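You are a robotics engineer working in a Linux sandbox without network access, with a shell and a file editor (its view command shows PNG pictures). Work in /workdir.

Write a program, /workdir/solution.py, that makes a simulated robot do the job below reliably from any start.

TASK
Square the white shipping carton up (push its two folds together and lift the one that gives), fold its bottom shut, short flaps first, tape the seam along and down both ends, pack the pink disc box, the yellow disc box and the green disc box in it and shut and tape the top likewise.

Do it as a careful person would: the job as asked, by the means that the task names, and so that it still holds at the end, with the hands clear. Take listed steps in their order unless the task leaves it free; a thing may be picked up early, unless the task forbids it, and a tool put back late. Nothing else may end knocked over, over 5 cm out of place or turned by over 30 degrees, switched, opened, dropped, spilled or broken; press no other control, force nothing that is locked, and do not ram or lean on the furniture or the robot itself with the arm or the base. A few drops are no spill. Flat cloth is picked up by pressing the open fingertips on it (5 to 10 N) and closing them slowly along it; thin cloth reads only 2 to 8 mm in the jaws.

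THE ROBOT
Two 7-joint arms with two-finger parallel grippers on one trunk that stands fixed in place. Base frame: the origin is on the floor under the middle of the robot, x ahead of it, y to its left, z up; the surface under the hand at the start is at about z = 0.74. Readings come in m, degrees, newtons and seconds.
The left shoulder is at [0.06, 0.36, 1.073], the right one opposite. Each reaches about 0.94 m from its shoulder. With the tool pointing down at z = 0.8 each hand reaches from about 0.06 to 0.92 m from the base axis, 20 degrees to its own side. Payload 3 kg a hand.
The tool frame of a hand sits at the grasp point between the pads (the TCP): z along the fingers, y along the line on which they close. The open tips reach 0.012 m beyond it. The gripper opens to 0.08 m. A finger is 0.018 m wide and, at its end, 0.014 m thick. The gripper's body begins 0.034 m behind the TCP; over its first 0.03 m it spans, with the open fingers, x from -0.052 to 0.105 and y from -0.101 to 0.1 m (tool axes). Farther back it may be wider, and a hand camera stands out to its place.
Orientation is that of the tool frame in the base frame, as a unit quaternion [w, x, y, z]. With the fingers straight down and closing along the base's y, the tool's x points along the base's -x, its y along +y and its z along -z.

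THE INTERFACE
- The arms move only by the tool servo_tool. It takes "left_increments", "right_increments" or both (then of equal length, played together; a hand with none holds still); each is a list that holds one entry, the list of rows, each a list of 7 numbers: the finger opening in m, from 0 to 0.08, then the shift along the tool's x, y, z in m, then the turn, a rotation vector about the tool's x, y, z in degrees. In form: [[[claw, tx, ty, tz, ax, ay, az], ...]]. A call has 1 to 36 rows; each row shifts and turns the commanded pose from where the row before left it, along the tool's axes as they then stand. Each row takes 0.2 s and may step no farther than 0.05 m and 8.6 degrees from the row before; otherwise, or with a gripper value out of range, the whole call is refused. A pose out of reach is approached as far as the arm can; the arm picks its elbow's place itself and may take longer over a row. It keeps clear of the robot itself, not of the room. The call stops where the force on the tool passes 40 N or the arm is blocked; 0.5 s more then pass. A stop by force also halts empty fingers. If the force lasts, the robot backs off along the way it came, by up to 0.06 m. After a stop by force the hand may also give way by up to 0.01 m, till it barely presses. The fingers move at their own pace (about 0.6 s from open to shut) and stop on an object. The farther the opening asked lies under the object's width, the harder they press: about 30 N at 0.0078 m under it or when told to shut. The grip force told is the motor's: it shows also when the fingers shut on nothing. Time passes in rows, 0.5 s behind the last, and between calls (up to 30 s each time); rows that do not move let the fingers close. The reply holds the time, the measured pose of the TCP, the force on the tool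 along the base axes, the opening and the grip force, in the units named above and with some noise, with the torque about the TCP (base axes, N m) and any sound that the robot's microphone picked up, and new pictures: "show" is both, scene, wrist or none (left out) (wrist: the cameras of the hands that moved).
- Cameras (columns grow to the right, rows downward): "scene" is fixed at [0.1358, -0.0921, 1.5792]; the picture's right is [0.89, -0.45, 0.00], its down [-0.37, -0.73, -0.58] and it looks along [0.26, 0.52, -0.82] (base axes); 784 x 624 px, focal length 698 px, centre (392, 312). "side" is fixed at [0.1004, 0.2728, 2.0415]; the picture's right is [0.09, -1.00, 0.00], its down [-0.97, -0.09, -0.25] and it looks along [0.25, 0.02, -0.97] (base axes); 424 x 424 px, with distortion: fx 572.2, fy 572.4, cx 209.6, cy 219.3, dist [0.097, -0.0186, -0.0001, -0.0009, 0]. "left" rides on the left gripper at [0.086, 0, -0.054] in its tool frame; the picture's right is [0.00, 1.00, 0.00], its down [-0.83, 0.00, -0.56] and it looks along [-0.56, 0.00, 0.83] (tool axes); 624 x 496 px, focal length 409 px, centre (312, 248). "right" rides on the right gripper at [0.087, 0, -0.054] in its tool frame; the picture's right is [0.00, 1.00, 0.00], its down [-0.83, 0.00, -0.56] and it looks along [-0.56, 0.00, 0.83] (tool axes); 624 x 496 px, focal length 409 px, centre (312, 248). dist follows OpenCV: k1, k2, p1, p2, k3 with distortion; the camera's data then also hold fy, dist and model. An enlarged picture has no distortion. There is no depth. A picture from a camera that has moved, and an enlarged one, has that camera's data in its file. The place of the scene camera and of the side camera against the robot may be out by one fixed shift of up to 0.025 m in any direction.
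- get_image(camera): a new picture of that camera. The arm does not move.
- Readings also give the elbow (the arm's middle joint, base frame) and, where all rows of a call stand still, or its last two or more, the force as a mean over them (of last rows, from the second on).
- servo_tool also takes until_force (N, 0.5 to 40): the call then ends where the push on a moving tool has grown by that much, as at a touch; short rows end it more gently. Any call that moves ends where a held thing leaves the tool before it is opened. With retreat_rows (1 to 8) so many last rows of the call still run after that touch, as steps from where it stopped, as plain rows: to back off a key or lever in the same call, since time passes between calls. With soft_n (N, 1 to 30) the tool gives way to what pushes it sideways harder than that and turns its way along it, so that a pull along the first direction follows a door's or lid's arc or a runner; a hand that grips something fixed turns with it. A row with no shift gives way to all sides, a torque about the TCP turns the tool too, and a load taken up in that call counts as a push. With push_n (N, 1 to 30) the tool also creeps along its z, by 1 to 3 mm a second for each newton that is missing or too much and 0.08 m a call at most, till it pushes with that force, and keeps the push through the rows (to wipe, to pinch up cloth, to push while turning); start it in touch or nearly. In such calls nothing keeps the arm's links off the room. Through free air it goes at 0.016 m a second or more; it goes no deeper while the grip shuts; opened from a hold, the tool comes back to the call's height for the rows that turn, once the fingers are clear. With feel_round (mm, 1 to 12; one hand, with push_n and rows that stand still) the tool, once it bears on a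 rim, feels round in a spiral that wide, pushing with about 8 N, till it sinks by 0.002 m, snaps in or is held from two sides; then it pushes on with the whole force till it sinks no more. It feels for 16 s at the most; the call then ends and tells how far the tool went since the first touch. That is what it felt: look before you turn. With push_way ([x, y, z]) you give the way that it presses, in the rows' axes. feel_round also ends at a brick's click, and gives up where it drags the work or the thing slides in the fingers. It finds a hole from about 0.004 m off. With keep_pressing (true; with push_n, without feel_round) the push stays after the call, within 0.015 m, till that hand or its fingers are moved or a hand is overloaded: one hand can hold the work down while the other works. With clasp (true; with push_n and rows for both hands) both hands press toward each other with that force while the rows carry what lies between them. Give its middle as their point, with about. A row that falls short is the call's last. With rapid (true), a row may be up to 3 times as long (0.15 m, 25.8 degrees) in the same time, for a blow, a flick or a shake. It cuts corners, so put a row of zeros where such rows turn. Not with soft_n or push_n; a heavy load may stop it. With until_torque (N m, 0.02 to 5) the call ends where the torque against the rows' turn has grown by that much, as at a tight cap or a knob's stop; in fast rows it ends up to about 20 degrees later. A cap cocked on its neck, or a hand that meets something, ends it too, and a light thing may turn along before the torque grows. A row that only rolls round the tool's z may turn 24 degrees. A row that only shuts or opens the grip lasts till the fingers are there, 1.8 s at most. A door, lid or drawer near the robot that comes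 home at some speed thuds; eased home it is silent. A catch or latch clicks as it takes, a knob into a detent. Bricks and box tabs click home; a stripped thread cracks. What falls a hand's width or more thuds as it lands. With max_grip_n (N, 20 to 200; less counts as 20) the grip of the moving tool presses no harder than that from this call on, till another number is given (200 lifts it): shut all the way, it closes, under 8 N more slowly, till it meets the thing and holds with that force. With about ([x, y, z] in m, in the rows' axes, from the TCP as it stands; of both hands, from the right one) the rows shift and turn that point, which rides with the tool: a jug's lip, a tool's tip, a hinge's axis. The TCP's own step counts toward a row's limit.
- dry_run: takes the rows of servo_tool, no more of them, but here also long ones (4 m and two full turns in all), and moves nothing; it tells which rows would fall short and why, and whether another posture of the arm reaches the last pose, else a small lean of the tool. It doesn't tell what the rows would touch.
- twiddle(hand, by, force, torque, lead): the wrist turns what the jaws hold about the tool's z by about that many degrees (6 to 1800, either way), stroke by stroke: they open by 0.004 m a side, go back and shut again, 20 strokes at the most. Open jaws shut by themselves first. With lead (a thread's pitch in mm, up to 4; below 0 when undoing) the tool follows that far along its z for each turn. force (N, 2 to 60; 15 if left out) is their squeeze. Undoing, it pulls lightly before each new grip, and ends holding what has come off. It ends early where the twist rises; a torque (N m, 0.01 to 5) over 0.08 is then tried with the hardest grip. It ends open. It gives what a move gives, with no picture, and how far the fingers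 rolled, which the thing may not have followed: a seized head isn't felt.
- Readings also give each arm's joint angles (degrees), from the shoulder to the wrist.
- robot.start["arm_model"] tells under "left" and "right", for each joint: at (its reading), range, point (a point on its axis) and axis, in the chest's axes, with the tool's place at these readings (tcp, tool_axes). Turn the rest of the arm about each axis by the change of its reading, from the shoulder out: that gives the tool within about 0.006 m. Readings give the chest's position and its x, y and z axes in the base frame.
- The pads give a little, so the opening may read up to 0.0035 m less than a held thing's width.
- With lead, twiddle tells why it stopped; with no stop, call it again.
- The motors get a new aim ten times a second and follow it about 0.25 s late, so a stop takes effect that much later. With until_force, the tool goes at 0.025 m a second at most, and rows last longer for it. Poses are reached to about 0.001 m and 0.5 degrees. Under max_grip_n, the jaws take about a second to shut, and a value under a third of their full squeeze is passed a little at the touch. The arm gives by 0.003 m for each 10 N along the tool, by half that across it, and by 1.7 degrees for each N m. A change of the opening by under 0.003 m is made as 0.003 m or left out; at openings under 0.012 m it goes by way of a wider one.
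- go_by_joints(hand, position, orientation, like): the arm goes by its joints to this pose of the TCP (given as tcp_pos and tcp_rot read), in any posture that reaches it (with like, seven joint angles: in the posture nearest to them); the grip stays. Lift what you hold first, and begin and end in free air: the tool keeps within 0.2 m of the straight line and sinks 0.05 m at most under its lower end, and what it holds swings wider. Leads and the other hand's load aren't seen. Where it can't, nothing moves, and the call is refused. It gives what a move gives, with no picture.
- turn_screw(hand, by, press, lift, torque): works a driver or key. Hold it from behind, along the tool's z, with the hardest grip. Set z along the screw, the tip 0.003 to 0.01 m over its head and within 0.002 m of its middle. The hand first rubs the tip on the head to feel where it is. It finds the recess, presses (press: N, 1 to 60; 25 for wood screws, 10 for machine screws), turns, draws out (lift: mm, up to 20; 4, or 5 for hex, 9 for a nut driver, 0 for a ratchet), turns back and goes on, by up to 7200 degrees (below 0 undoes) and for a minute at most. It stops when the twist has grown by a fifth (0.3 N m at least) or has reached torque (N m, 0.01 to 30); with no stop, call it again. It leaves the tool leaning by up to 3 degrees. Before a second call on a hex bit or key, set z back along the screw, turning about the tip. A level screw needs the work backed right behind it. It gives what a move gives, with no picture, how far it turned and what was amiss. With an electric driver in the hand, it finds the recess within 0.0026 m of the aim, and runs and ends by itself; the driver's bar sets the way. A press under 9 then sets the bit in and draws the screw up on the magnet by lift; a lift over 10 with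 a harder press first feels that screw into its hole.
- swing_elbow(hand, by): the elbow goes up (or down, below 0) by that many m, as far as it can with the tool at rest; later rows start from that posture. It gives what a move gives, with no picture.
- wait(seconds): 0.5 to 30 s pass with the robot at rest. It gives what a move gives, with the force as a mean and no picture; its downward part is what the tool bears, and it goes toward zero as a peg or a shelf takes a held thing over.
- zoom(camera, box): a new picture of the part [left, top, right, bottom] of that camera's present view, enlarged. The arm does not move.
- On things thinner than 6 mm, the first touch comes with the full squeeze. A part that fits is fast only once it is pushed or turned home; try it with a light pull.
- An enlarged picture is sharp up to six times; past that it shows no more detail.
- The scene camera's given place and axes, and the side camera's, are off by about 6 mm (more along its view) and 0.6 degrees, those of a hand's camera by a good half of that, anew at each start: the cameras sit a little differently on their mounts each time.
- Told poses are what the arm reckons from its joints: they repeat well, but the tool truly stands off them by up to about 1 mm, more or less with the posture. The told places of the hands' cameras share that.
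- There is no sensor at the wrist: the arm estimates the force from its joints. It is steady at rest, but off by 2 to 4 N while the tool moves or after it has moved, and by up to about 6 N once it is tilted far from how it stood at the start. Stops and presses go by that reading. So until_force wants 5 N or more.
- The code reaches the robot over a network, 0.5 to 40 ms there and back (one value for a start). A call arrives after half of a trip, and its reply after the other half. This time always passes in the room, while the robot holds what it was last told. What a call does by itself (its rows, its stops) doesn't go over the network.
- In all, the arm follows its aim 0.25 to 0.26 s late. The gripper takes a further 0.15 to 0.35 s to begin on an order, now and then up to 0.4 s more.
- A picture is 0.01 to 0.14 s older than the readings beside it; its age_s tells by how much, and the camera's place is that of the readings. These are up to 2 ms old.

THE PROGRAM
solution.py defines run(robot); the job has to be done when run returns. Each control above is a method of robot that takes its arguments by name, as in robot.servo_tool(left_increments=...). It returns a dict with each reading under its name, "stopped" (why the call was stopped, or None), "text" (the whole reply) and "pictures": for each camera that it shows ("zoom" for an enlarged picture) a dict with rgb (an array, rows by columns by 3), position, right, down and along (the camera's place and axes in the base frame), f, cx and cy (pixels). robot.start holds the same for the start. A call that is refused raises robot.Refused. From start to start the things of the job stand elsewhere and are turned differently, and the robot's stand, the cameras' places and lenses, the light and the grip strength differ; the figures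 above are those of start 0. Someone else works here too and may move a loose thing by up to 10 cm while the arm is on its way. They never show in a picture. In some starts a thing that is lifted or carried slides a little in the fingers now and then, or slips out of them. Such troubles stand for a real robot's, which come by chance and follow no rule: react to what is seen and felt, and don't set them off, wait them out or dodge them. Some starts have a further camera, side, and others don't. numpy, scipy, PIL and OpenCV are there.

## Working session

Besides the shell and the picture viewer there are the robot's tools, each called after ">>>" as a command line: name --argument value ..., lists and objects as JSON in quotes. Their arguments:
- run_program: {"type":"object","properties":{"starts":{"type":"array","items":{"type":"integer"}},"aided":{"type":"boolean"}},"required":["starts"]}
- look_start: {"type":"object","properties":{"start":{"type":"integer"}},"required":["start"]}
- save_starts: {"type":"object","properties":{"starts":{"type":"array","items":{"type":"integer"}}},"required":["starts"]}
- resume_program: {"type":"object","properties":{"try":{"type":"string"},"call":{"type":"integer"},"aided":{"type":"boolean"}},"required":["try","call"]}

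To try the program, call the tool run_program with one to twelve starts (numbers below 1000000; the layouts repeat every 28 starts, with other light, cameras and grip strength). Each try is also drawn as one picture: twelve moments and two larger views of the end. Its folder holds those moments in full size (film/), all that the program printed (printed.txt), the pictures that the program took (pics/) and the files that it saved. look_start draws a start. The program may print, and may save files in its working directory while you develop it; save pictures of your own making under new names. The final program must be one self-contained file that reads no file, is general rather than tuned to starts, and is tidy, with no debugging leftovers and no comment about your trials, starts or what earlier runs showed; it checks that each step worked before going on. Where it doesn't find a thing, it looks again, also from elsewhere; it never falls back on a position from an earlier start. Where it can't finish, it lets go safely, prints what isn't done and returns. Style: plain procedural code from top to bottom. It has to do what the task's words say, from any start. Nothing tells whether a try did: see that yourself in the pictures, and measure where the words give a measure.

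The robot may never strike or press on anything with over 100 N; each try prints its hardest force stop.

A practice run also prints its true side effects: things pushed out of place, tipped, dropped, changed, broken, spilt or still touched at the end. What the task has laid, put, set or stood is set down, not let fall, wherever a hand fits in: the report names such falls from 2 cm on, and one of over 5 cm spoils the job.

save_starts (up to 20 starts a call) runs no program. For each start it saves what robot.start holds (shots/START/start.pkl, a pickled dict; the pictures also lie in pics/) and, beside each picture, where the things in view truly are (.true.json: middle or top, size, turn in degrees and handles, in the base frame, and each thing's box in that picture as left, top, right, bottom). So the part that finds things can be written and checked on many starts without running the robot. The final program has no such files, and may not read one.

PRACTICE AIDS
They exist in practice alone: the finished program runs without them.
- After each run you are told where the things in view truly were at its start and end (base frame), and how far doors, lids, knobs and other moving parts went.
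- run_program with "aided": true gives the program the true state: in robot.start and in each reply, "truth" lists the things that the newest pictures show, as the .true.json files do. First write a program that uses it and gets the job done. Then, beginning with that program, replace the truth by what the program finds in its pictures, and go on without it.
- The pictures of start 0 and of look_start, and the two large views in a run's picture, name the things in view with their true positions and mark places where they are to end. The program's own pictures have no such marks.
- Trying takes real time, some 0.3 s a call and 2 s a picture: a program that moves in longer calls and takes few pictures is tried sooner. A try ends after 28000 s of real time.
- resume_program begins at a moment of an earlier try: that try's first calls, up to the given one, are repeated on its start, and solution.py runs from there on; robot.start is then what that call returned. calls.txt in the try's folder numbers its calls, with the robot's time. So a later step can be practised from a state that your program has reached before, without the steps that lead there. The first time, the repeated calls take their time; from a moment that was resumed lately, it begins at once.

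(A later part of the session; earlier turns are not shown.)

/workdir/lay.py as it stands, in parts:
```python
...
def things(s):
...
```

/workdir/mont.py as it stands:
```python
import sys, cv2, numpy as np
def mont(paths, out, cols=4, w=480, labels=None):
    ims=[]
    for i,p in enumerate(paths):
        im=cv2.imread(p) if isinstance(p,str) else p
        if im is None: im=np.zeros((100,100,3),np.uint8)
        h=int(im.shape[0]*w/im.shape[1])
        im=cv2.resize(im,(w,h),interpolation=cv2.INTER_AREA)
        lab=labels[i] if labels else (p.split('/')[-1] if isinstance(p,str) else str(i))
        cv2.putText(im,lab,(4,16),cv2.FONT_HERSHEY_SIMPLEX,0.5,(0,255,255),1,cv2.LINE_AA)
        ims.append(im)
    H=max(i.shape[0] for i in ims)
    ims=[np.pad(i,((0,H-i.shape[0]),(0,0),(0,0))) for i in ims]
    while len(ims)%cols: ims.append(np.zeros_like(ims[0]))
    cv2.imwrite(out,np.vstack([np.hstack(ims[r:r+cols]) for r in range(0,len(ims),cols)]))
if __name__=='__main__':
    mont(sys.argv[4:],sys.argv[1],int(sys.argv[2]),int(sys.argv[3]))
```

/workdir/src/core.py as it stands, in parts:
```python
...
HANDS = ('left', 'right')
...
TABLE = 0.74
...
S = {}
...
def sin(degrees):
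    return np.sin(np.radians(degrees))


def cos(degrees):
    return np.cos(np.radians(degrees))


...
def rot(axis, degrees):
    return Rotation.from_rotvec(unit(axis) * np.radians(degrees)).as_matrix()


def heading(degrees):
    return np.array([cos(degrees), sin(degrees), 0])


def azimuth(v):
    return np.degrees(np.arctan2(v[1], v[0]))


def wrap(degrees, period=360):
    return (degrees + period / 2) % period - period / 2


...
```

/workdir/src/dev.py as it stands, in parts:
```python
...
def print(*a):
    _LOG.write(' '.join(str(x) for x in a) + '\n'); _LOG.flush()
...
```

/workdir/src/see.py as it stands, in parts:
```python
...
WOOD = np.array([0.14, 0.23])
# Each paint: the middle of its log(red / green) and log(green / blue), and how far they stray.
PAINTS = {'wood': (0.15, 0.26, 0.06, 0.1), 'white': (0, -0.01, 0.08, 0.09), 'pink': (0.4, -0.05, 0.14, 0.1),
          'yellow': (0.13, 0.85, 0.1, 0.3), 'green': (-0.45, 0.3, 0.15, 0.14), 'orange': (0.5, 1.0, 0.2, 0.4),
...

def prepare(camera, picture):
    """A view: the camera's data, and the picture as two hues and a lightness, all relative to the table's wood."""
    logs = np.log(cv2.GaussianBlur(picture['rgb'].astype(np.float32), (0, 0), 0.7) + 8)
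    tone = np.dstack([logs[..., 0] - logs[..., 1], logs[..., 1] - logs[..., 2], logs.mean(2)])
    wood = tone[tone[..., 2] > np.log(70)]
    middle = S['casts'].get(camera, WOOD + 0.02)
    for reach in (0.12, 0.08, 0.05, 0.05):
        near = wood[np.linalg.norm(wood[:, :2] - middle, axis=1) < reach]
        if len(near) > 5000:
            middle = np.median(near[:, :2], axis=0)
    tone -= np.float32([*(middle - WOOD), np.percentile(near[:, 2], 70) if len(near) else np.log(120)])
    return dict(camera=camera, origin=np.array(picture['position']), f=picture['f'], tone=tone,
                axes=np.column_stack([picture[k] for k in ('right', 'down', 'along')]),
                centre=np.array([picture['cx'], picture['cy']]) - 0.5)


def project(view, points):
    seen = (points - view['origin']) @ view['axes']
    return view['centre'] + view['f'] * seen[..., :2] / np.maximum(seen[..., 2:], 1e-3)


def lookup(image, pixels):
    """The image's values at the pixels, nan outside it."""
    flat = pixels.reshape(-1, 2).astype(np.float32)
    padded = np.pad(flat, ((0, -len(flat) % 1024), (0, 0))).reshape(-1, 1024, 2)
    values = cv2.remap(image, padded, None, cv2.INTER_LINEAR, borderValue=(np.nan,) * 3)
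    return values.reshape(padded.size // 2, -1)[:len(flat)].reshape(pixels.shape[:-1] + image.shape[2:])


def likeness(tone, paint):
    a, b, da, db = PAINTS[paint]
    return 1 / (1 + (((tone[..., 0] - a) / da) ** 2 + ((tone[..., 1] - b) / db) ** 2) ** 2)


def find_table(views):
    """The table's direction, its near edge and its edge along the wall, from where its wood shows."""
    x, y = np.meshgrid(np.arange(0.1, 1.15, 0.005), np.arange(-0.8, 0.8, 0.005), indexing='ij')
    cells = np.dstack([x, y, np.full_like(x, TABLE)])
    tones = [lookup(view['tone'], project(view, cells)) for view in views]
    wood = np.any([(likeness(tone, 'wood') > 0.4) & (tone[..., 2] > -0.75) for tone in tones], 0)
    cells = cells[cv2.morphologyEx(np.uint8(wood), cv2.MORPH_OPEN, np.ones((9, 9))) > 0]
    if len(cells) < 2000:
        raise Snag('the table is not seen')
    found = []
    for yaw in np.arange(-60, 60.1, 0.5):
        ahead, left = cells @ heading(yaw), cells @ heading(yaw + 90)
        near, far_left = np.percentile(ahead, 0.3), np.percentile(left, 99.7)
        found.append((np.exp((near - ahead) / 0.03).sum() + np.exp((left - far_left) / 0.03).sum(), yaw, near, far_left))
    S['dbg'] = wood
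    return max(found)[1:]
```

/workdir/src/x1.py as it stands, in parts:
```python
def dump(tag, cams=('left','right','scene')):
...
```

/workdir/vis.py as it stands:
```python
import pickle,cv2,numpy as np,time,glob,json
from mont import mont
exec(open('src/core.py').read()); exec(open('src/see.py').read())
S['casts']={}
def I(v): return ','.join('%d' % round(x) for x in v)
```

View /workdir/v/a.png

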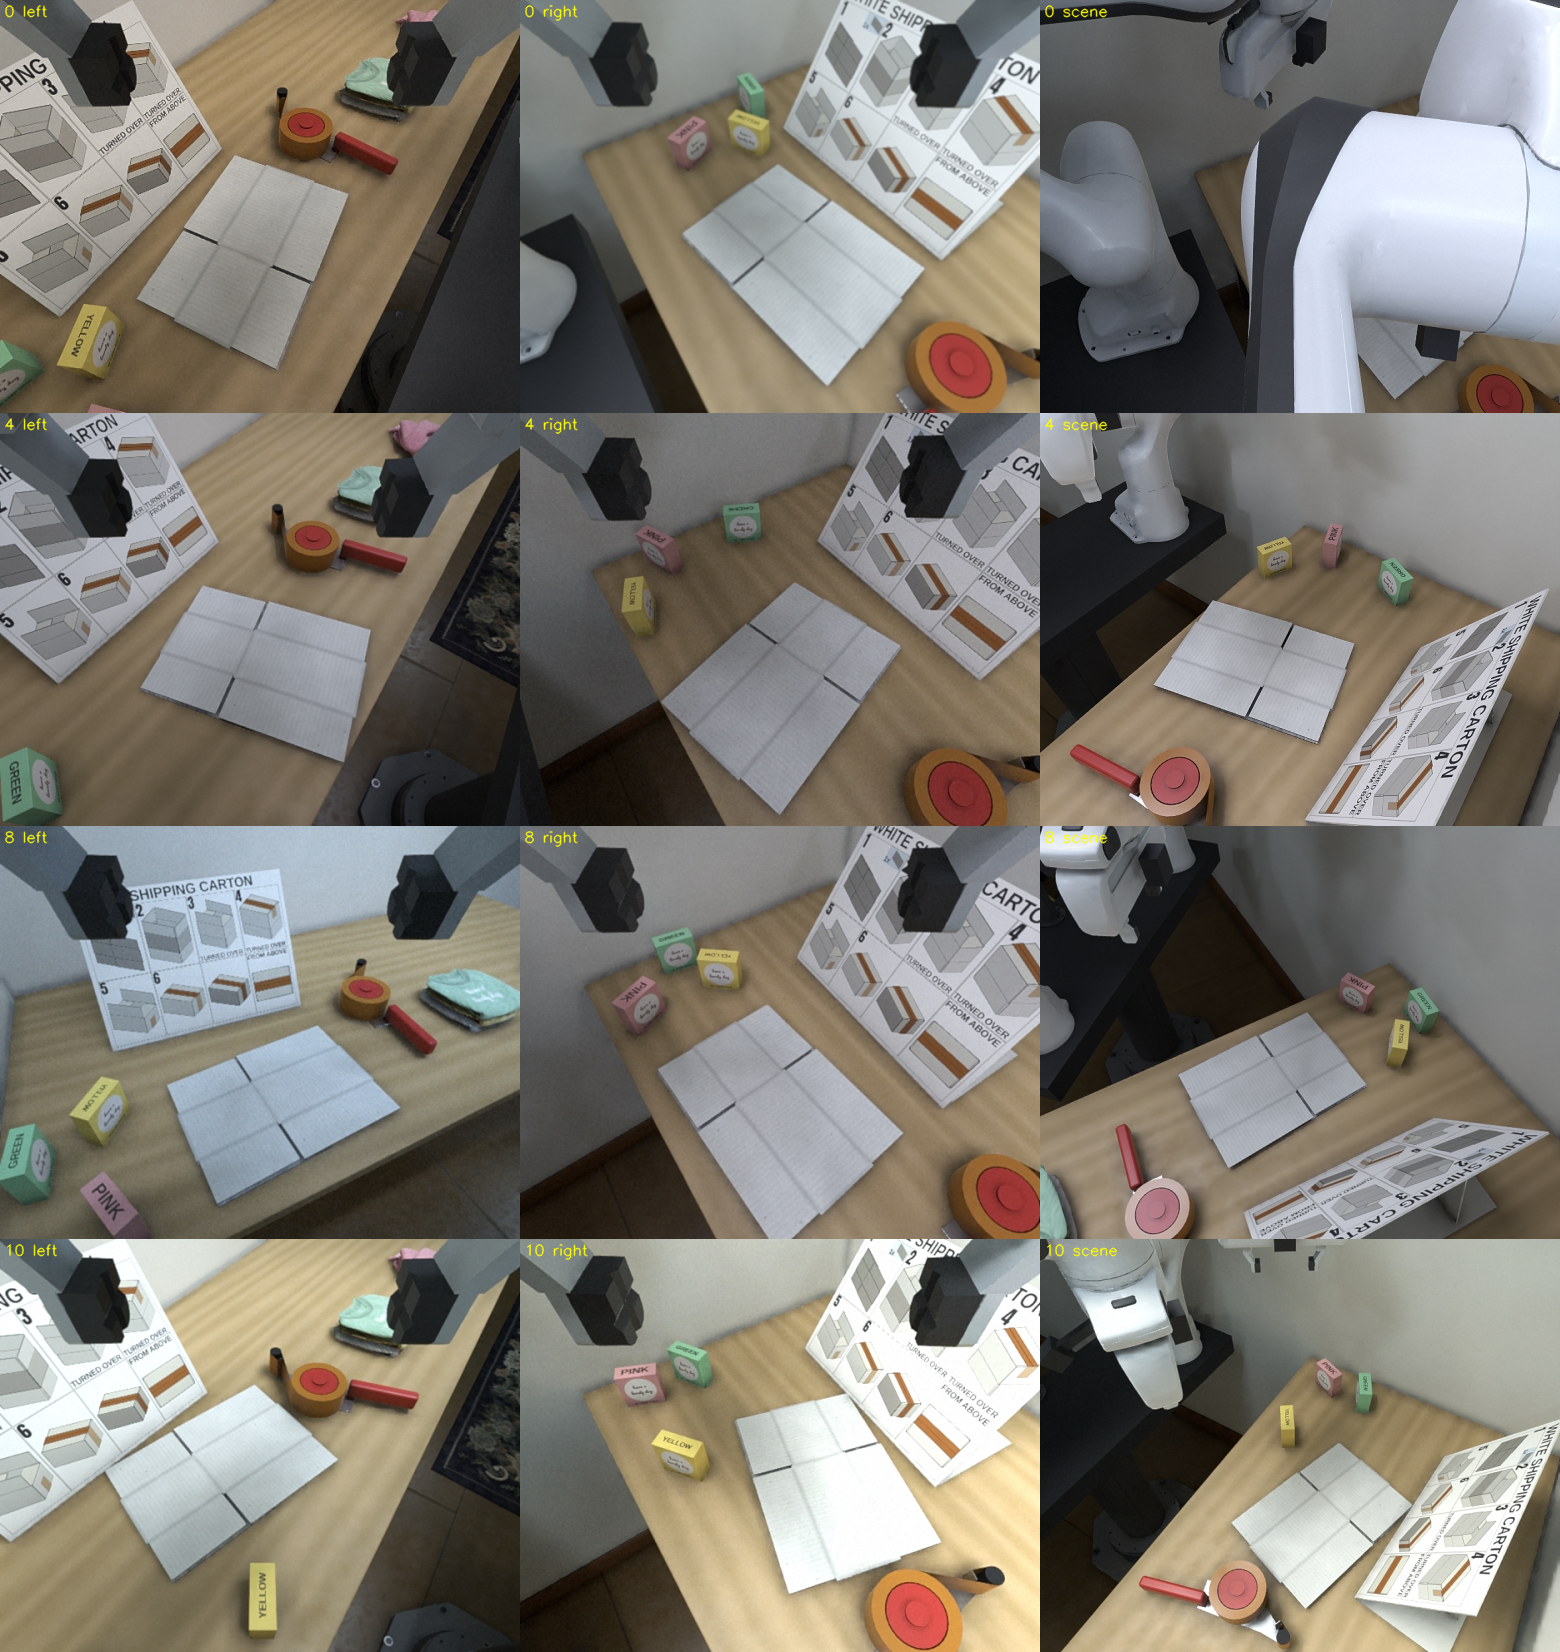

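```bash
cd /workdir; python3 - <<'E'
s=open('src/see.py').read()
s=s.replace("    S['dbg'] = wood\n","")
s=s.replace('''    return dict(camera=camera, origin''','''    if camera in HANDS:
        tone[378:] = np.nan
    return dict(camera=camera, origin''')
s+='''

# ---------------------------------------------------------------- shapes: painted flat faces, in a thing's own axes

LENGTH, WIDTH, DEPTH, FLAP = 0.1015, 0.0715, 0.1, 0.07
BOX = np.array([0.038, 0.016, 0.038])
COLOURS = ('pink', 'yellow', 'green')


def panel(paint, middle, a, b):
    return paint, middle + np.array([a + b, b - a, -a - b, a - b])


def block(paint, middle, half):
    x, y, z = np.diag(half)
    return [panel(paint, middle + c, a, b) for c, a, b in ((z, x, y), (x, y, z), (-x, y, z), (y, x, z), (-y, x, z))]


def disc(paint, middle, radius):
    return paint, middle + radius * np.array([heading(a) for a in range(0, 360, 20)])


def box_shape(colour, half=BOX):
    return lambda: block(colour, half[2] * Z, half)


def gun_shape(hz=0.017, rz=0.053, uz=0.055, x0=-0.15, x1=-0.022, hy=0.011):
    return block('red', np.array([(x0+x1)/2, -0.0185, 0.029]), ((x1-x0)/2, hy, hz)) + [
        disc('orange', np.array([0.035, 0.009, rz]), 0.054), disc('red', np.array([0.035, 0.009, uz]), 0.037)]


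def leaflet_shape(slope=63, half=0.1485, wide=0.21):
    up = half * (cos(slope) * X + sin(slope) * Z)
    return [panel('white', up, up, wide * Y)]


def flat_shape():
    """The long side is along y, with the short wall on top at the left. The slots tell which way round it lies."""
    return [panel('white', np.array([x, y, 0.0075]), 0.035 * X, half * Y) for x in (-0.085, 0.085) for y, half in ((0.1, 0.067), (-0.07, 0.098))
            ] + [panel('white', 0.0075 * Z, 0.05 * X, 0.1705 * Y)]


def placed(points, pose):
    """Points of a thing in the base frame; its pose is x, y and its turn."""
    return points @ rot(Z, pose[2]).T + (pose[0], pose[1], TABLE)


def faces_at(shape, pose):
    return [(paint, placed(corners, pose)) for paint, corners in shape(*pose[3:])]


def hidden(view, points, faces):
    rays, covered = points - view['origin'], np.zeros(len(points), bool)
    for _, corners in faces:
        sides = np.roll(corners, -1, 0) - corners
        normal = np.cross(sides[0], sides[1])
        share = (corners[0] - view['origin']) @ normal / (rays @ normal + 1e-15)
        inward = np.cross(normal, sides)
        covered |= (share < 0.999) & ((view['origin'] + share[:, None] * rays) @ inward.T > (corners * inward).sum(1)).all(1)
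    return covered


# ---------------------------------------------------------------- fitting shapes to views

def edge_marks(faces):
    """Marks along all edges: the two corners that each lies between, how far along, and its face."""
    marks, first = [], 0
    for k, (_, corners) in enumerate(faces):
        for i, side in enumerate(np.roll(corners, -1, 0) - corners):
            count = int(np.ceil(np.linalg.norm(side) / 0.009))
            marks += [(first + i, first + (i + 1) % len(corners), (j + 0.5) / count, k) for j in range(count)]
        first += len(corners)
    return [np.array(column) for column in zip(*marks)]


def mark_points(faces, marks):
    corners = np.vstack([corners for _, corners in faces])
    sides = corners[marks[1]] - corners[marks[0]]
    return corners[marks[0]] + marks[2][:, None] * sides, sides


def match_edges(view, faces, marks, reach, others=()):
    """For the marks in view: their numbers, their outward normals, the best edge within so many pixels, and how clear it is."""
    points, sides = mark_points(faces, marks)
    inner = np.array([corners.mean(0) for _, corners in faces])[marks[3]] - points
    inner = points + 0.003 * inner / np.linalg.norm(inner, axis=1, keepdims=True)
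    pixels = project(view, points)
    tangents = project(view, points + 0.01 * sides) - pixels
    tangents /= np.linalg.norm(tangents, axis=1, keepdims=True) + 1e-9
    normals = tangents[:, ::-1] * (1, -1)
    normals *= np.where(((pixels - project(view, inner)) * normals).sum(1, keepdims=True) < 0, -1, 1)
    steps = np.arange(-reach - 4, reach + 3)
    lines = pixels[:, None] + steps[:, None] * normals[:, None]
    tone = np.mean([lookup(view['tone'], lines + k * tangents[:, None]) for k in (-1.5, 0, 1.5)], 0)
    seen = np.flatnonzero(~np.isnan(tone).any((1, 2)) & ~hidden(view, inner, faces + list(others)))
    tone = tone[seen]
    slope = np.linalg.norm((tone[:, 4:] - tone[:, 2:-2]) * (1.3, 1.3, 1), axis=2)
    before, here, after = slope[:, :-2], slope[:, 1:-1], slope[:, 2:]
    paints = np.array([paint for paint, _ in faces])[marks[3][seen]]
    painted = np.zeros(here.shape)
    for paint in set(paints):
        painted[paints == paint] = likeness(tone[paints == paint, 1:2 * reach + 2], paint)
    clear = here ** 2 / (here ** 2 + 0.06 ** 2) * (0.2 + 0.8 * painted) * (here >= before) * (here >= after)
    best = (np.arange(len(seen)), (clear * np.exp(-(steps[4:-2] / (reach + 1)) ** 2)).argmax(1))
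    shift = best[1] - reach + np.clip((after - before)[best] / (2 * (2 * here - before - after)[best] + 1e-6), -0.5, 0.5)
    return seen, normals[seen], pixels[seen] + shift[:, None] * normals[seen], clear[best]


def agreement(views, shape, pose, others=()):
    """How many of the shape's edge marks find an edge, and how many are in view."""
    faces = faces_at(shape, pose)
    clear = np.concatenate([match_edges(view, faces, edge_marks(faces), 2, others)[3] for view in views])
    return clear.sum(), len(clear)


def refine(views, shape, pose, others=(), reaches=(14, 9, 6, 4, 3)):
    """Moves the pose till the shape's edges lie on those in the views."""
    pose = np.array(pose, float)
    marks, scale = edge_marks(faces_at(shape, pose)), np.array([0.001, 0.001] + [0.5] * (len(pose) - 2)) * S.get('scale', 1)
    for reach in reaches:
        matches = [match_edges(view, faces_at(shape, pose), marks, reach, others) for view in views]
        weights = np.concatenate([match[3] for match in matches])

        def misses(at):
            points = mark_points(faces_at(shape, at), marks)[0]
            return np.concatenate([((project(view, points[seen]) - pixels) * normals).sum(1)
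                                   for view, (seen, normals, pixels, _) in zip(views, matches)])

        miss = misses(pose)
        J = np.column_stack([misses(pose + step) - miss for step in np.diag(scale)])
        change = np.zeros(len(pose))
        for width in (reach, reach / 2, reach / 3, reach / 4):
            weighted = J.T * weights / (1 + ((miss + J @ change) / width) ** 2) ** 2
            change = -np.linalg.solve(weighted @ J + 0.05 * np.eye(len(pose)), weighted @ miss)
        pose += change * scale
    return pose


def search(views, shape, places, turns, rest=(), around=(), count=5):
    """The poses, well apart, at which the shape's paints show best, with bare wood at the points around it."""
    spots = [(paint, corners.mean(0) + share * (corner - corners.mean(0))) for paint, corners in shape(*rest)
             for corner in corners[::len(corners) // 4] for share in (0.45, 0.85)] + [('wood', point) for point in around]
    scores = np.zeros((len(turns), len(places)))
    for view, paint in [(view, paint) for view in views for paint in {paint for paint, _ in spots}]:
        shows = cv2.GaussianBlur(likeness(view['tone'], paint) * (view['tone'][..., 2] > -1.1), (0, 0), 1.5) - 0.4
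        points = np.array([point for name, point in spots if name == paint])
        for k, turn in enumerate(turns):
            scores[k] += np.nansum(lookup(shows, project(view, places[:, None] + points @ rot(Z, turn).T)), 1)
    poses = []
    for _ in range(count):
        k, i = np.unravel_index(scores.argmax(), scores.shape)
        poses.append([*places[i, :2], turns[k], *rest])
        scores[np.ix_(np.abs(wrap(turns - turns[k])) < 25, np.linalg.norm(places - places[i], axis=1) < 0.035)] = -np.inf
    return poses


def best_fit(views, shape, poses, others=()):
    """The best of the poses once refined, and the share of its edges in view that are found."""
    fits = [(agreement(views, shape, pose, others), pose) for pose in (refine(views, shape, pose, others) for pose in poses)]
    (found, marks), pose = max(fits, key=lambda fit: fit[0][0] - 0.4 * fit[0][1])
    return pose, found / max(marks, 40)


def table_places(step, near=0.0, far=0.6):
    a, b = np.meshgrid(np.arange(near, far, step), np.arange(0, 1.0, step))
    return S['corner'] + a.reshape(-1, 1) * S['inward'] - b.reshape(-1, 1) * np.cross(Z, S['inward'])
'''
open('src/see.py','w').write(s)
E
cat >> vis.py <<'E'
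from lay import things
def load(s,f=None):
    pics,T=pickle.load(open(f or 'runs/053_start%d/g01_survey.pkl'%s,'rb')); st=pickle.load(open('shots/%d/start.pkl'%s,'rb'))
    yaw,near,left=find_table([prepare(c,st['pictures'][c]) for c in ('scene','left','right')])
    S['inward']=heading(yaw); S['corner']=near*heading(yaw)+left*heading(yaw+90)+TABLE*Z
    V=[dict(prepare(c,pics[c]),rgb=pics[c]['rgb']) for c in HANDS if c in pics]
    return V,T
def draw(V,items,k=1):
    out=[]
    for v in V:
        im=cv2.resize(v['rgb'][:,:,::-1].copy(),None,fx=k,fy=k,interpolation=cv2.INTER_CUBIC)
        for shape,pose in items:
            F=faces_at(shape,pose); m=edge_marks(F); seen,n,px,c=match_edges(v,F,m,2); P=project(v,mark_points(F,m)[0][seen])
            for p,q in zip(P,c): cv2.circle(im,tuple(int(round(x)) for x in ((p+.5)*k-.5)*8),9,(255,0,0) if q>.4 else (0,0,255),-1,cv2.LINE_AA,3)
        out.append(im[::-1,::-1].copy())
    return out
E
cat > t3.py <<'E'
from vis import *
ims=[]
for s in range(12):
    V,T=load(s); TT,boxes=things(s); t=time.time(); yaw=azimuth(S['inward']); items=[]; o='%2d'%s
    ar=[np.array([-0.025,y,0]) for y in np.linspace(-.2,.2,7)]+[np.array([0.01,y,0]) for y in (-.235,.235)]
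    p,q=best_fit(V,leaflet_shape,search(V,leaflet_shape,table_places(0.015,0.2,0.7),yaw+np.arange(-40,41,5),around=ar)); items.append((leaflet_shape,p)); o+=' leaf %s %.2f'%(I(p*[1e3,1e3,1]),q)
    ar=[np.array([x,y,0]) for x in (-.14,0,.14) for y in (-.19,-.06,.06,.19) if abs(x)+abs(y)>.1]
    H=search(V,flat_shape,table_places(0.015),np.arange(0,180,6),around=ar,count=3); H+=[[x,y,a+180] for x,y,a in H]
    p,q=best_fit(V,flat_shape,H); items.append((flat_shape,p)); c=TT['white shipping carton']; m=np.array(c['centre'])+0.07*heading(c['yaw'])
    o+=' | flat %s %.1f %.2f'%(I((p[:2]-m[:2])*1e3),wrap(p[2]-c['yaw']-90),q)
    for col in COLOURS:
        sh=box_shape(col); p,q=best_fit(V,sh,search(V,sh,table_places(0.012),np.arange(0,180,15))); items.append((sh,p))
        b=min(boxes,key=lambda b:np.linalg.norm(b['centre'][:2]-p[:2])); o+=' | %s %s %d %.2f'%(col[0],I((p[:2]-b['centre'][:2])*1e3),wrap(p[2]-b['yaw'],180),q)
    p,q=best_fit(V,gun_shape,search(V,gun_shape,table_places(0.015),np.arange(0,360,10),count=3)); items.append((gun_shape,p)); c=T['red tape gun']
    o+=' | gun %s %.1f %.2f'%(I((p[:2]-c['centre'][:2])*1e3),wrap(p[2]-c['yaw']),q)
    print(o,'%.1fs'%(time.time()-t))
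    if s in (0,8,10): ims+=draw(V,items)
mont(ims,'v/a.png',2,624)
E
python3 t3.py
```

```text
Traceback (most recent call last):
  File "/workdir/t3.py", line 14, in <module>
    p,q=best_fit(V,gun_shape,search(V,gun_shape,table_places(0.015),np.arange(0,360,10),count=3)); items.append((gun_shape,p)); c=T['red tape gun']
                                                                                                                                  ~^^^^^^^^^^^^^^^^
KeyError: 'red tape gun'
```

```bash
cd /workdir; sed -i "s/c=T\['red tape gun'\]/c=T.get('red tape gun') or TT.get('red tape gun') or dict(centre=np.zeros(3),yaw=0)/" t3.py; python3 t3.py
```

```text
 0 leaf 624,246,3 0.96 | flat -4,-4 0.2 0.73 | p 5,77 -82 0.00 | y 5,77 -82 0.00 | g 5,77 -82 0.00 | gun 66,-135 -82.6 0.29 1.4s
 1 leaf 834,306,-9 0.89 | flat -1,1 -0.2 0.62 | p 194,71 -82 0.00 | y 194,71 -82 0.00 | g 194,71 -82 0.00 | gun 50,-138 -89.3 0.40 1.3s
 2 leaf 893,149,-12 0.72 | flat -4,-3 1.3 0.46 | p 70,117 61 0.00 | y 70,117 61 0.00 | g 70,117 61 0.00 | gun 95,-113 -102.6 0.25 1.4s
 3 leaf 707,221,-7 0.82 | flat 2,0 0.5 0.57 | p 83,112 77 0.00 | y 83,112 77 0.00 | g 83,112 77 0.00 | gun 168,-79 -43.0 0.33 1.6s
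 4 leaf 814,169,0 0.88 | flat 2,2 0.3 0.73 | p 55,109 28 0.00 | y 55,109 28 0.00 | g 55,109 28 0.00 | gun 98,-115 -83.2 0.32 1.4s
 5 leaf 758,301,15 0.93 | flat -1,-2 0.4 0.63 | p 178,48 -58 0.00 | y 178,48 -58 0.00 | g 178,48 -58 0.00 | gun 174,-42 -28.9 0.39 1.4s
 6 leaf 770,290,-7 0.83 | flat 3,-2 0.2 0.68 | p 102,120 -34 0.14 | y 77,169 -50 0.00 | g 77,169 -50 0.00 | gun 102,-119 -96.0 0.30 1.4s
 7 leaf 696,236,7 0.61 | flat 4,-4 -0.8 0.38 | p 0,1 0 0.43 | y 55,107 -47 0.00 | g 55,107 -47 0.00 | gun 587,-329 -92.9 0.34 1.6s
 8 leaf 811,-481,-49 0.48 | flat -1,4 -0.2 0.42 | p -588,-471 22 0.00 | y -588,-471 22 0.00 | g -588,-471 22 0.00 | gun -77,31 -175.0 0.22 1.6s
 9 leaf 835,275,-4 0.84 | flat -2,-1 -0.6 0.67 | p 141,69 -26 0.00 | y 141,69 -26 0.00 | g 141,69 -26 0.00 | gun 7,-129 -111.3 0.27 1.6s
10 leaf 868,172,-6 0.79 | flat 3,2 1.0 0.57 | p 181,87 62 0.00 | y 181,87 62 0.00 | g 181,87 62 0.00 | gun 93,-113 -91.1 0.28 1.5s
11 leaf 825,192,-1 0.88 | flat 1,-5 0.3 0.63 | p 19,172 -43 0.00 | y 19,172 -43 0.00 | g 19,172 -43 0.00 | gun 62,-135 -108.4 0.15 1.5s
```

View /workdir/v/a.png

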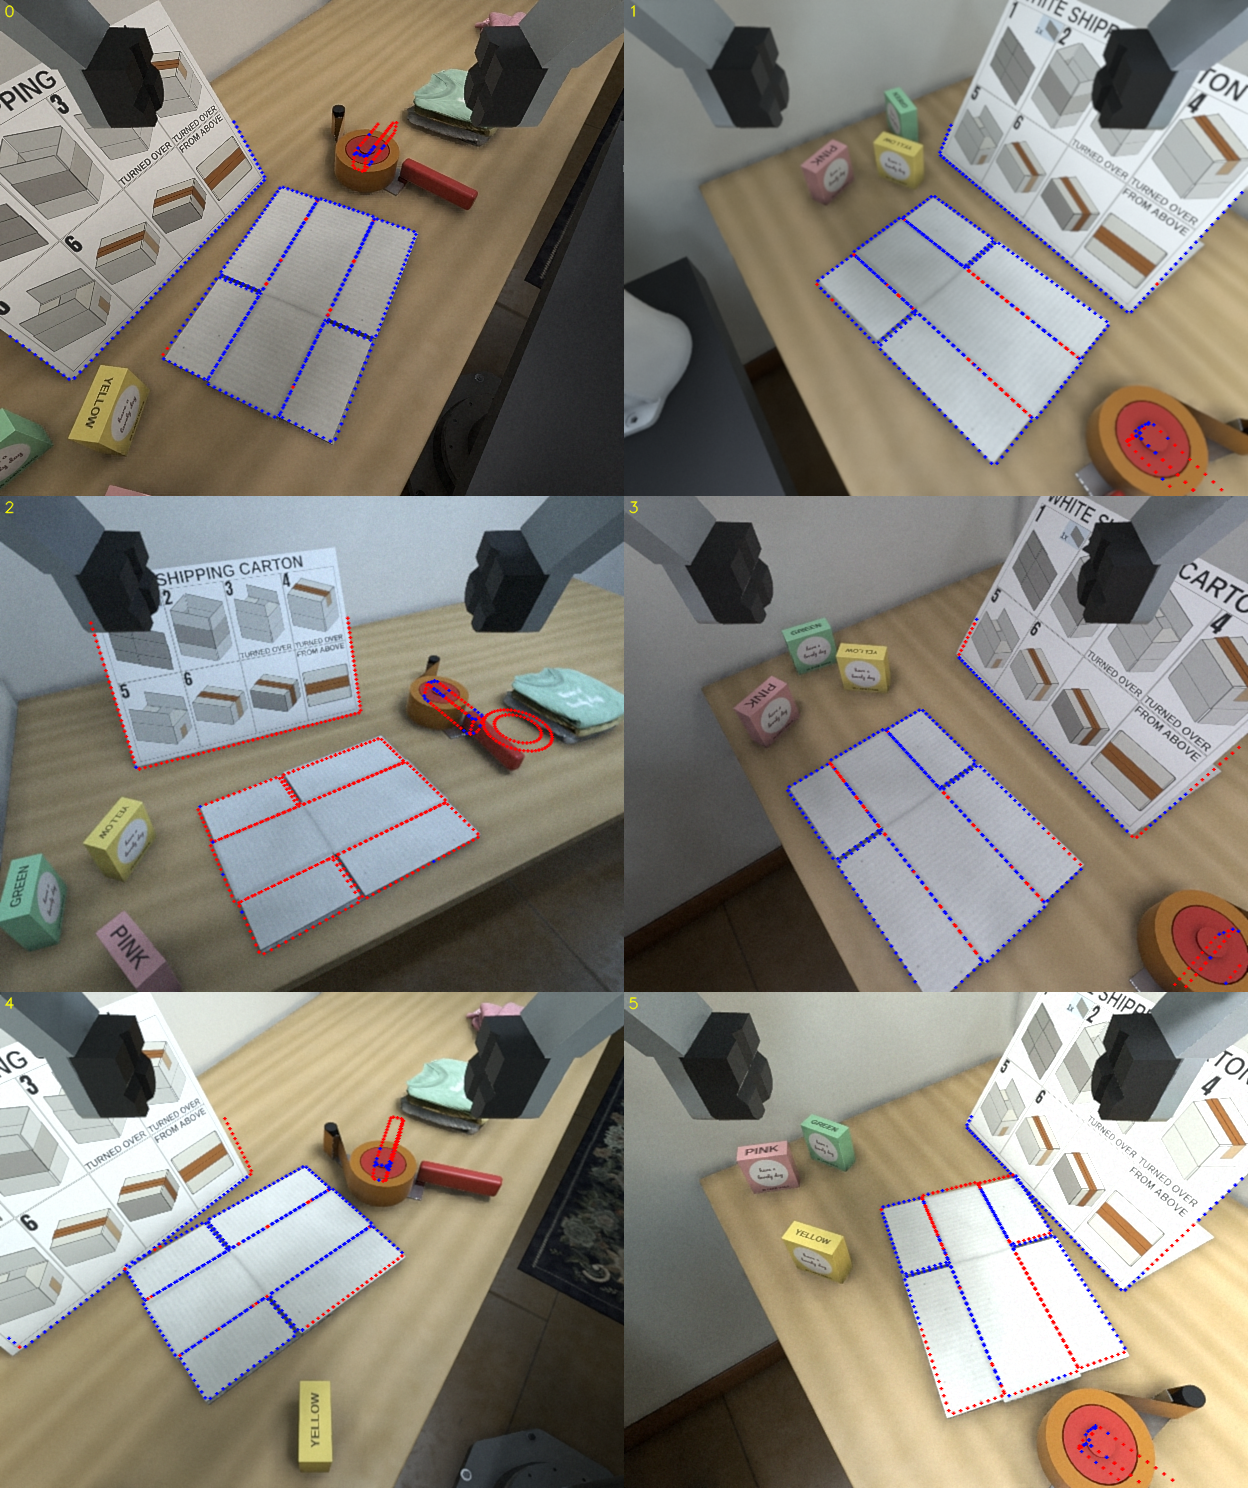

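```bash
cd /workdir; python3 - <<'E'
s=open('src/see.py').read()
i=s.index('def prepare'); j=s.index('def project')
s=s[:i]+'''def prepare(camera, picture):
    """A view: the camera's data, and the picture as two hues and a lightness.
    A camera's colour cast is the one under which its first picture shows the most white together with the most wood."""
    logs = np.log(cv2.GaussianBlur(picture['rgb'].astype(np.float32), (0, 0), 0.7) + 8)
    tone = np.dstack([logs[..., 0] - logs[..., 1], logs[..., 1] - logs[..., 2], logs.mean(2) - np.percentile(logs.mean(2), 70)])
    if camera not in S['casts']:
        hues, bins = tone[tone[..., 2] > -0.4][:, :2], np.linspace(-0.255, 0.255, 52)
        white, wood = (cv2.GaussianBlur(np.histogram2d(*(hues - paint).T, bins)[0], (0, 0), 2) for paint in (0, WOOD))
        S['casts'][camera] = np.array(np.unravel_index((wood * np.sqrt(white)).argmax(), wood.shape)) * 0.01 - 0.25
    tone[..., :2] -= S['casts'][camera]
    if camera in HANDS:
        tone[378:] = np.nan
    return dict(camera=camera, origin=np.array(picture['position']), f=picture['f'], tone=tone,
                axes=np.column_stack([picture[k] for k in ('right', 'down', 'along')]),
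                centre=np.array([picture['cx'], picture['cy']]) - 0.5)


'''+s[j:]
s=s.replace("(likeness(tone, 'wood') > 0.4) & (tone[..., 2] > -0.75)","(likeness(tone, 'wood') > 0.4) & (tone[..., 2] > -0.8)")
open('src/see.py','w').write(s)
E
sed -i "s/^    yaw,near,left=find_table/    S['casts']={}; yaw,near,left=find_table/" vis.py
cat > t4.py <<'E'
from vis import *
D={}
for s in range(28):
    st=pickle.load(open('shots/%d/start.pkl'%s,'rb')); S['casts']={}
    print(s,I(np.array(find_table([prepare(c,st['pictures'][c]) for c in ('scene','left','right')]))*[1,1e3,1e3]),end=' | ')
print()
for s in range(12):
    V,T=load(s); TT,boxes=things(s); g=T.get('red tape gun') or TT.get('red tape gun')
    items=[(box_shape('box'),[*b['centre'][:2],b['yaw']]) for b in boxes]
    c=TT['white shipping carton']; m=np.array(c['centre'])+0.07*heading(c['yaw']); items.append((flat_shape,[*m[:2],c['yaw']+90]))
    items.append((lambda:[panel('wood',np.array([x,y,0]),.005*X,.005*Y) for x,y in ((0,.195),(0,-.195))],[*m[:2],c['yaw']+90]))
    if g: items.append((lambda:[gun_shape()[k] for k in (0,3,4,6)]+[panel('orange',np.array([.035,.009,.053])+.046*heading(a),.002*X,.002*Y) for a in (0,90,180,270)],[*g['centre'][:2],g['yaw']]))
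    for v in V:
        for sh,p in items:
            F=faces_at(sh,p)
            for paint,C in F:
                P=np.array([C.mean(0)+(.8 if paint=='box' else .5)*(c-C.mean(0)) for c in C]); P=P[~hidden(v,P,F)]
                if not len(P): continue
                t=lookup(v['tone'],project(v,P)); t=t[~np.isnan(t[:,0])]
                if len(t)<3: continue
                t=np.median(t,0); n=paint
                if n=='box': n='green' if t[0]<-.15 else 'pink' if t[1]<.15 and t[0]>.15 else 'yellow' if t[1]>.42 else 'other'
                D.setdefault(n,[]).append(t)
for n,t in D.items(): print(n,len(t),*[I(np.percentile(np.array(t)[:,k],[2,15,50,85,98])*100)+'  ' for k in range(3)])
E
python3 t4.py
```

```text
0 0,225,630 | 1 -1,407,599 | 2 0,428,537 | 3 0,320,540 | 4 0,360,600 | 5 -1,324,643 | 6 1,382,600 | 7 0,268,581 | 8 -44,512,643 | 9 0,365,585 | 10 0,419,541 | 11 2,340,519 | 12 -1,411,551 | 13 0,290,540 | 14 2,379,570 | 15 -2,301,558 | 16 0,405,555 | 17 2,379,568 | 18 2,331,530 | 19 1,366,585 | 20 0,370,580 | 21 1,324,529 | 22 2,377,532 | 23 0,427,530 | 24 -1,417,545 | 25 -44,513,613 | 26 0,359,586 | 27 0,265,605 | 
other 23 -14,-9,11,15,18   16,21,25,37,39   -83,-77,-58,-35,-16  
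yellow 40 7,9,10,12,14   43,45,50,54,56   -71,-55,-33,-13,-1  
green 35 -31,-28,-26,-22,-18   16,19,21,23,25   -80,-62,-36,-13,-1  
white 120 -2,-1,-1,0,1   -4,-3,-2,-1,0   -8,4,15,23,28  
wood 47 1,13,14,15,20   -1,19,23,26,30   -71,-37,-22,-10,8  
red 44 43,66,91,97,99   1,3,4,16,23   -125,-114,-60,-43,-23  
orange 82 25,36,38,39,49   38,55,63,67,69   -56,-45,-40,-33,-25  
pink 41 21,25,27,30,32   -4,-2,1,6,9   -73,-57,-43,-13,-7  
```

```bash
cd /workdir; python3 - <<'E'
s=open('src/see.py').read()
i=s.index("PAINTS = "); j=s.index('def prepare')
s=s[:i]+'''PAINTS = {'wood': (0.14, 0.23, 0.06, 0.09), 'white': (-0.01, -0.02, 0.07, 0.08), 'pink': (0.27, 0.01, 0.09, 0.09),
          'yellow': (0.11, 0.5, 0.08, 0.12), 'green': (-0.26, 0.2, 0.11, 0.08), 'orange': (0.38, 0.64, 0.13, 0.22),
          'red': (0.85, 0.05, 0.35, 0.16)}


'''+s[j:]
i=s.index("    return dict(camera=camera, origin"); j=s.index('def project')
s=s[:i]+'''    told = np.array(picture['position']), np.column_stack([picture[k] for k in ('right', 'down', 'along')])
    return mounted(dict(camera=camera, told=told, f=picture['f'], centre=np.array([picture['cx'], picture['cy']]) - 0.5,
                        tone=tone), S['mounts'])


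def mounted(view, mounts):
    """The view as it truly stands, given how far each hand's camera is shifted and turned on its mount."""
    mount = mounts[HANDS.index(view['camera'])] if view['camera'] in HANDS else np.zeros(6)
    origin, axes = view['told']
    return dict(view, origin=origin + axes @ mount[:3], axes=axes @ Rotation.from_rotvec(mount[3:], degrees=True).as_matrix())


'''+s[j:]
i=s.index("def refine"); j=s.index('def search')
s=s[:i]+'''def pull_onto_edges(state, spread, prior, sights, reaches):
    """Changes the state till shapes' edges lie on those in the views. sights(state) lists views, each with a shape's faces.
    The state is taken to be within the spread of the prior, or of where it stands if there is none."""
    marks = [edge_marks(faces) for _, faces in sights(state)]
    for reach in reaches:
        matches = [match_edges(view, faces, mark, reach) for (view, faces), mark in zip(sights(state), marks)]
        weights = np.concatenate([match[3] for match in matches]) / 8

        def misses(at):
            return np.concatenate([((project(view, mark_points(faces, mark)[0][seen]) - pixels) * normals).sum(1)
                                   for (view, faces), mark, (seen, normals, pixels, _) in zip(sights(at), marks, matches)])

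        miss, change = misses(state), np.zeros(len(state))
        J = np.column_stack([(misses(state + step / 50) - miss) * 50 for step in np.diag(spread)])
        for width in (reach, reach * 0.7, reach * 0.5, reach * 0.4):
            weighted = J.T * weights / (1 + ((miss + J @ change) / width) ** 2) ** 2
            change = -np.linalg.solve(weighted @ J + np.eye(len(state)), weighted @ miss + np.nan_to_num((state - prior) / spread))
        state = state + change * spread
    return state


def refine(views, shape, pose, reaches=(14, 9, 6, 4, 3)):
    return pull_onto_edges(np.array(pose, float), np.array([0.02, 0.02] + [10] * (len(pose) - 2)), np.nan,
                           lambda at: [(view, faces) for faces in [faces_at(shape, at)] for view in views], reaches)


def calibrate(views, things):
    """Finds the mounts of the hands' cameras under which all views agree on the things, each a shape and its pose."""
    def sights(state):
        shapes = [faces_at(shape, pose) for (shape, _), pose in zip(things, state[12:].reshape(-1, 3))]
        return [(view, faces) for view in [mounted(view, state[:12].reshape(2, 6)) for view in views] for faces in shapes]

    state = np.concatenate([*S['mounts'], *(pose for _, pose in things)])
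    spread = np.array(([0.002] * 3 + [0.22] * 3) * 2 + [0.02, 0.02, 10] * len(things))
    state = pull_onto_edges(state, spread, np.r_[np.zeros(12), state[12:] * np.nan], sights, (10, 8, 6, 4, 3, 3))
    S['mounts'] = state[:12].reshape(2, 6)
    return state[12:].reshape(-1, 3)


'''+s[j:]
s=s.replace("def best_fit(views, shape, poses, others=())","def best_fit(views, shape, poses)").replace("shape, pose, others)","shape, pose)").replace(", others=()","").replace(", 2, others)",", 2)").replace("faces + list(others)","faces")
s=s.replace("(0.1, 0.067), (-0.07, 0.098)","(0.1, 0.067), (-0.07, 0.097)").replace("0.0075","0.01")
open('src/see.py','w').write(s)
E
sed -i "s/S\['casts'\]={}; yaw/S['casts']={}; S['mounts']=np.zeros((2,6)); yaw/; s/^    return V,T/    S['V0']=[dict(prepare(c,st['pictures'][c]),rgb=st['pictures'][c]['rgb']) for c in HANDS]\n    return V,T/" vis.py
cat > t3.py <<'E'
from vis import *
import sys
ims=[]; E0=[];E1=[]; store={}
for s in range(12):
    V,T=load(s); TT,boxes=things(s); t=time.time(); yaw=azimuth(S['inward']); items=[]; o='%2d'%s
    ar=[np.array([-0.025,y,0]) for y in np.linspace(-.2,.2,7)]+[np.array([0.01,y,0]) for y in (-.235,.235)]
    p,q=best_fit(V,leaflet_shape,search(V,leaflet_shape,table_places(0.015,0.2,0.7),yaw+np.arange(-40,41,5),around=ar)); items.append((leaflet_shape,p))
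    ar=[np.array([x,y,0]) for x in (-.14,0,.14) for y in (-.19,-.06,.06,.19) if abs(x)+abs(y)>.1]
    H=search(V,flat_shape,table_places(0.015),np.arange(0,180,6),around=ar,count=3); H+=[[x,y,a+180] for x,y,a in H]
    p,q=best_fit(V,flat_shape,H); items.append((flat_shape,p)); c=TT['white shipping carton']; m=np.array(c['centre'])+0.07*heading(c['yaw'])
    tr=[p*np.nan,[*m[:2],c['yaw']+90]]
    for col in COLOURS:
        sh=box_shape(col); p,q=best_fit(V,sh,search(V,sh,table_places(0.012),np.arange(0,180,15))); items.append((sh,p))
        b=min(boxes,key=lambda b:np.linalg.norm(b['centre'][:2]-p[:2])); tr.append([*b['centre'][:2],b['yaw']])
    p,q=best_fit(V,gun_shape,search(V,gun_shape,table_places(0.015),np.arange(0,360,10),count=3)); items.append((gun_shape,p)); c=T.get('red tape gun') or TT.get('red tape gun')
    tr.append([*c['centre'][:2],c['yaw']] if c else p*np.nan); tr=np.array(tr)
    err=lambda P:np.c_[(P-tr)[:,:2]*1e3,wrap((P-tr)[:,2],180)]
    E0.append(err(np.array([p for _,p in items])))
    P=calibrate(V+S['V0'],items); E1.append(err(P)); V=[mounted(v,S['mounts']) for v in V]; items=[(a,p) for (a,_),p in zip(items,P)]
    store[s]=(P,S['mounts'],tr)
    for k,(sh,p) in enumerate(items):
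        a,n=agreement(V,sh,p); o+=' | %s %.2f'%(I(np.nan_to_num(E1[-1][k])),a/max(n,1))
    print(o,I(S['mounts'][0]*([1e3]*3+[10]*3)),' ',I(S['mounts'][1]*([1e3]*3+[10]*3)),'%.1fs'%(time.time()-t))
    if s in (8,10): ims+=draw(V,items)
for E in (E0,E1): print(np.round(np.sqrt(np.nanmean(np.array(E)[:,1:]**2,0)),1).tolist())
pickle.dump(store,open('v/cal.pkl','wb'))
mont(ims,'v/a.png',2,624)
E
python3 t3.py
```

```text
 0 | 0,0,0 0.95 | -4,-1,0 0.73 | -2,-2,0 0.71 | -2,-2,0 0.72 | -3,-2,-1 0.65 | 58,-136,87 0.25 -1,1,-2,0,4,0   1,-2,-1,-4,1,-3 1.8s
 1 | 0,0,0 0.96 | -2,-1,0 0.67 | -1,0,0 0.68 | -1,0,-1 0.70 | -1,0,0 0.71 | 163,-89,-28 0.38 -1,2,4,-1,-2,-1   1,-1,0,0,0,-2 1.7s
 2 | 0,0,0 0.97 | -2,0,0 0.72 | -2,-1,0 0.76 | -1,-1,0 0.82 | -3,-1,0 0.78 | -53,-67,-2 0.28 0,-1,-3,2,-1,0   -3,-1,0,-1,-3,-1 1.7s
 3 | 0,0,0 0.88 | 3,-2,1 0.67 | 1,2,0 0.80 | 1,2,0 0.81 | 2,3,0 0.71 | 172,-63,-34 0.36 -1,0,5,1,0,2   0,-2,2,-1,-3,-1 1.7s
 4 | 0,0,0 0.97 | 0,1,0 0.73 | -1,-1,0 0.73 | 0,0,0 0.72 | -1,-1,0 0.86 | 102,-130,-83 0.29 -2,2,-6,0,0,-1   1,-2,-1,-1,-1,2 1.7s
 5 | 0,0,0 0.97 | -1,-1,0 0.72 | 1,0,0 0.86 | 0,0,0 0.79 | -5,6,12 0.73 | 93,-153,89 0.32 1,-1,1,1,3,1   1,-1,3,-1,-2,0 1.7s
 6 | 0,0,0 0.92 | 0,-3,0 0.73 | -1,-3,0 0.77 | -1,-3,0 0.71 | 0,-4,0 0.83 | 100,-108,87 0.31 -1,1,-3,1,0,0   2,-1,3,2,1,0 1.6s
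 7 | 0,0,0 0.95 | -1,1,0 0.72 | 2,0,0 0.77 | 2,-1,0 0.73 | 2,-1,-1 0.68 | 0,0,0 0.47 -1,-5,0,6,0,4   1,1,3,0,-1,2 1.7s
 8 | 0,0,0 0.93 | -3,2,0 0.71 | -3,0,0 0.85 | -3,0,0 0.81 | -3,0,0 0.80 | 28,-56,-57 0.70 0,1,-1,1,1,-3   -1,-1,-2,0,-1,1 1.8s
 9 | 0,0,0 0.95 | -1,1,0 0.74 | -1,1,-1 0.89 | -2,-1,-2 0.75 | -2,-1,1 0.77 | -2,3,-1 0.85 0,3,-2,-2,1,1   1,0,-2,-2,0,-2 2.0s
10 | 0,0,0 0.85 | -1,0,0 0.68 | 0,0,0 0.79 | -1,0,0 0.73 | -1,-1,-1 0.73 | 94,-110,89 0.27 -1,2,1,-1,-2,1   0,0,3,-1,2,-2 1.9s
11 | 0,0,0 0.97 | 1,-1,1 0.73 | -1,0,0 0.75 | 1,0,0 0.71 | 1,0,0 0.71 | -72,-75,16 0.22 1,2,3,0,4,-1   0,-1,-3,-2,2,0 1.9s
[[2.5, 3.0, 0.4], [2.7, 3.8, 0.7], [3.6, 4.1, 0.6], [4.1, 3.8, 4.5], [99.5, 99.7, 62.7]]
[[2.1, 1.3, 0.4], [1.4, 1.3, 0.3], [1.6, 1.3, 0.6], [2.5, 2.3, 3.5], [98.3, 98.8, 62.8]]
```

```bash
cd /workdir; cat > t4.py <<'E'
from vis import *
st=pickle.load(open('v/cal.pkl','rb')); D=[]
for s in range(12):
    V,T=load(s); P,m,tr=st[s]
    if np.isnan(tr[5,0]): continue
    off=np.nanmean((P-tr)[2:5,:2],0)
    D.append(([mounted(v,m) for v in V+S['V0']],tr[5]+[*off,0],P))
def shape(hz,hb,rz,uz,x0,x1,hy,y,cx,cy,r1,r2):
    return block('red', np.array([(x0+x1)/2, y, (hz+hb)/2]), ((x1-x0)/2, hy, (hz-hb)/2)) + [disc('orange', np.array([cx, cy, rz]), r1), disc('red', np.array([cx, cy, uz]), r2)]
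x=np.array([.046,.012,.053,.055,-.15,-.022,.011,-.0185,.035,.009,.054,.037])
x=pull_onto_edges(x,np.full(12,.005),np.nan,lambda a:[(v,faces_at(lambda:shape(*a),p)) for V,p,_ in D for v in V],(6,5,4,3,3,2)); print(np.round(x*1e3,1))
ims=[]
for V,p,_ in D[:3]:
    for v,im in zip(V,draw(V,[(lambda:shape(*x),p)],2)):
        u=project(v,placed(np.array([0,0,.03]),p)); u=(np.array([624,496])-u)*2
        if 0<u[0]<1248 and 200<u[1]<992: ims.append(cv2.getRectSubPix(im,(520,340),tuple(u)))
mont(ims,'v/a.png',3,520)
def fl(z1,z2,z3,w,a,b,c,d,e):
    return [panel('white',np.array([x*(w+.05)/2,(y0+y1)/2,z]),(w-.05)/2*X,(y1-y0)/2*Y) for x in (-1,1) for y0,y1,z in ((a,b,z1),(c,d,z2))]+[panel('white',z3*Z,.05*X,e*Y)]
y=np.array([.01,.01,.01,.12,.033,.167,-.167,.027,.1705])
print(np.round(1e3*pull_onto_edges(y,np.full(9,.005),np.nan,lambda a:[(v,faces_at(lambda:fl(*a),P[1])) for V,p,P in D for v in V],(4,3,3,2)),1))
y=np.array([63,.1485,.21])
print(pull_onto_edges(y,np.array([3,.01,.01]),np.nan,lambda a:[(v,faces_at(lambda:leaflet_shape(*a),P[0])) for V,p,P in D for v in V],(6,4,3,3,2)))
E
python3 t4.py
```

```text
[  44.5   12.6   52.7   53.  -150.7  -22.6    7.6  -16.7   37.7   10.
   54.6   37.3]
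[   8.7   11.5    8.1  120.2   33.4  167.1 -167.1   27.6  170.9]
[62.73741969  0.1485      0.21008161]
```

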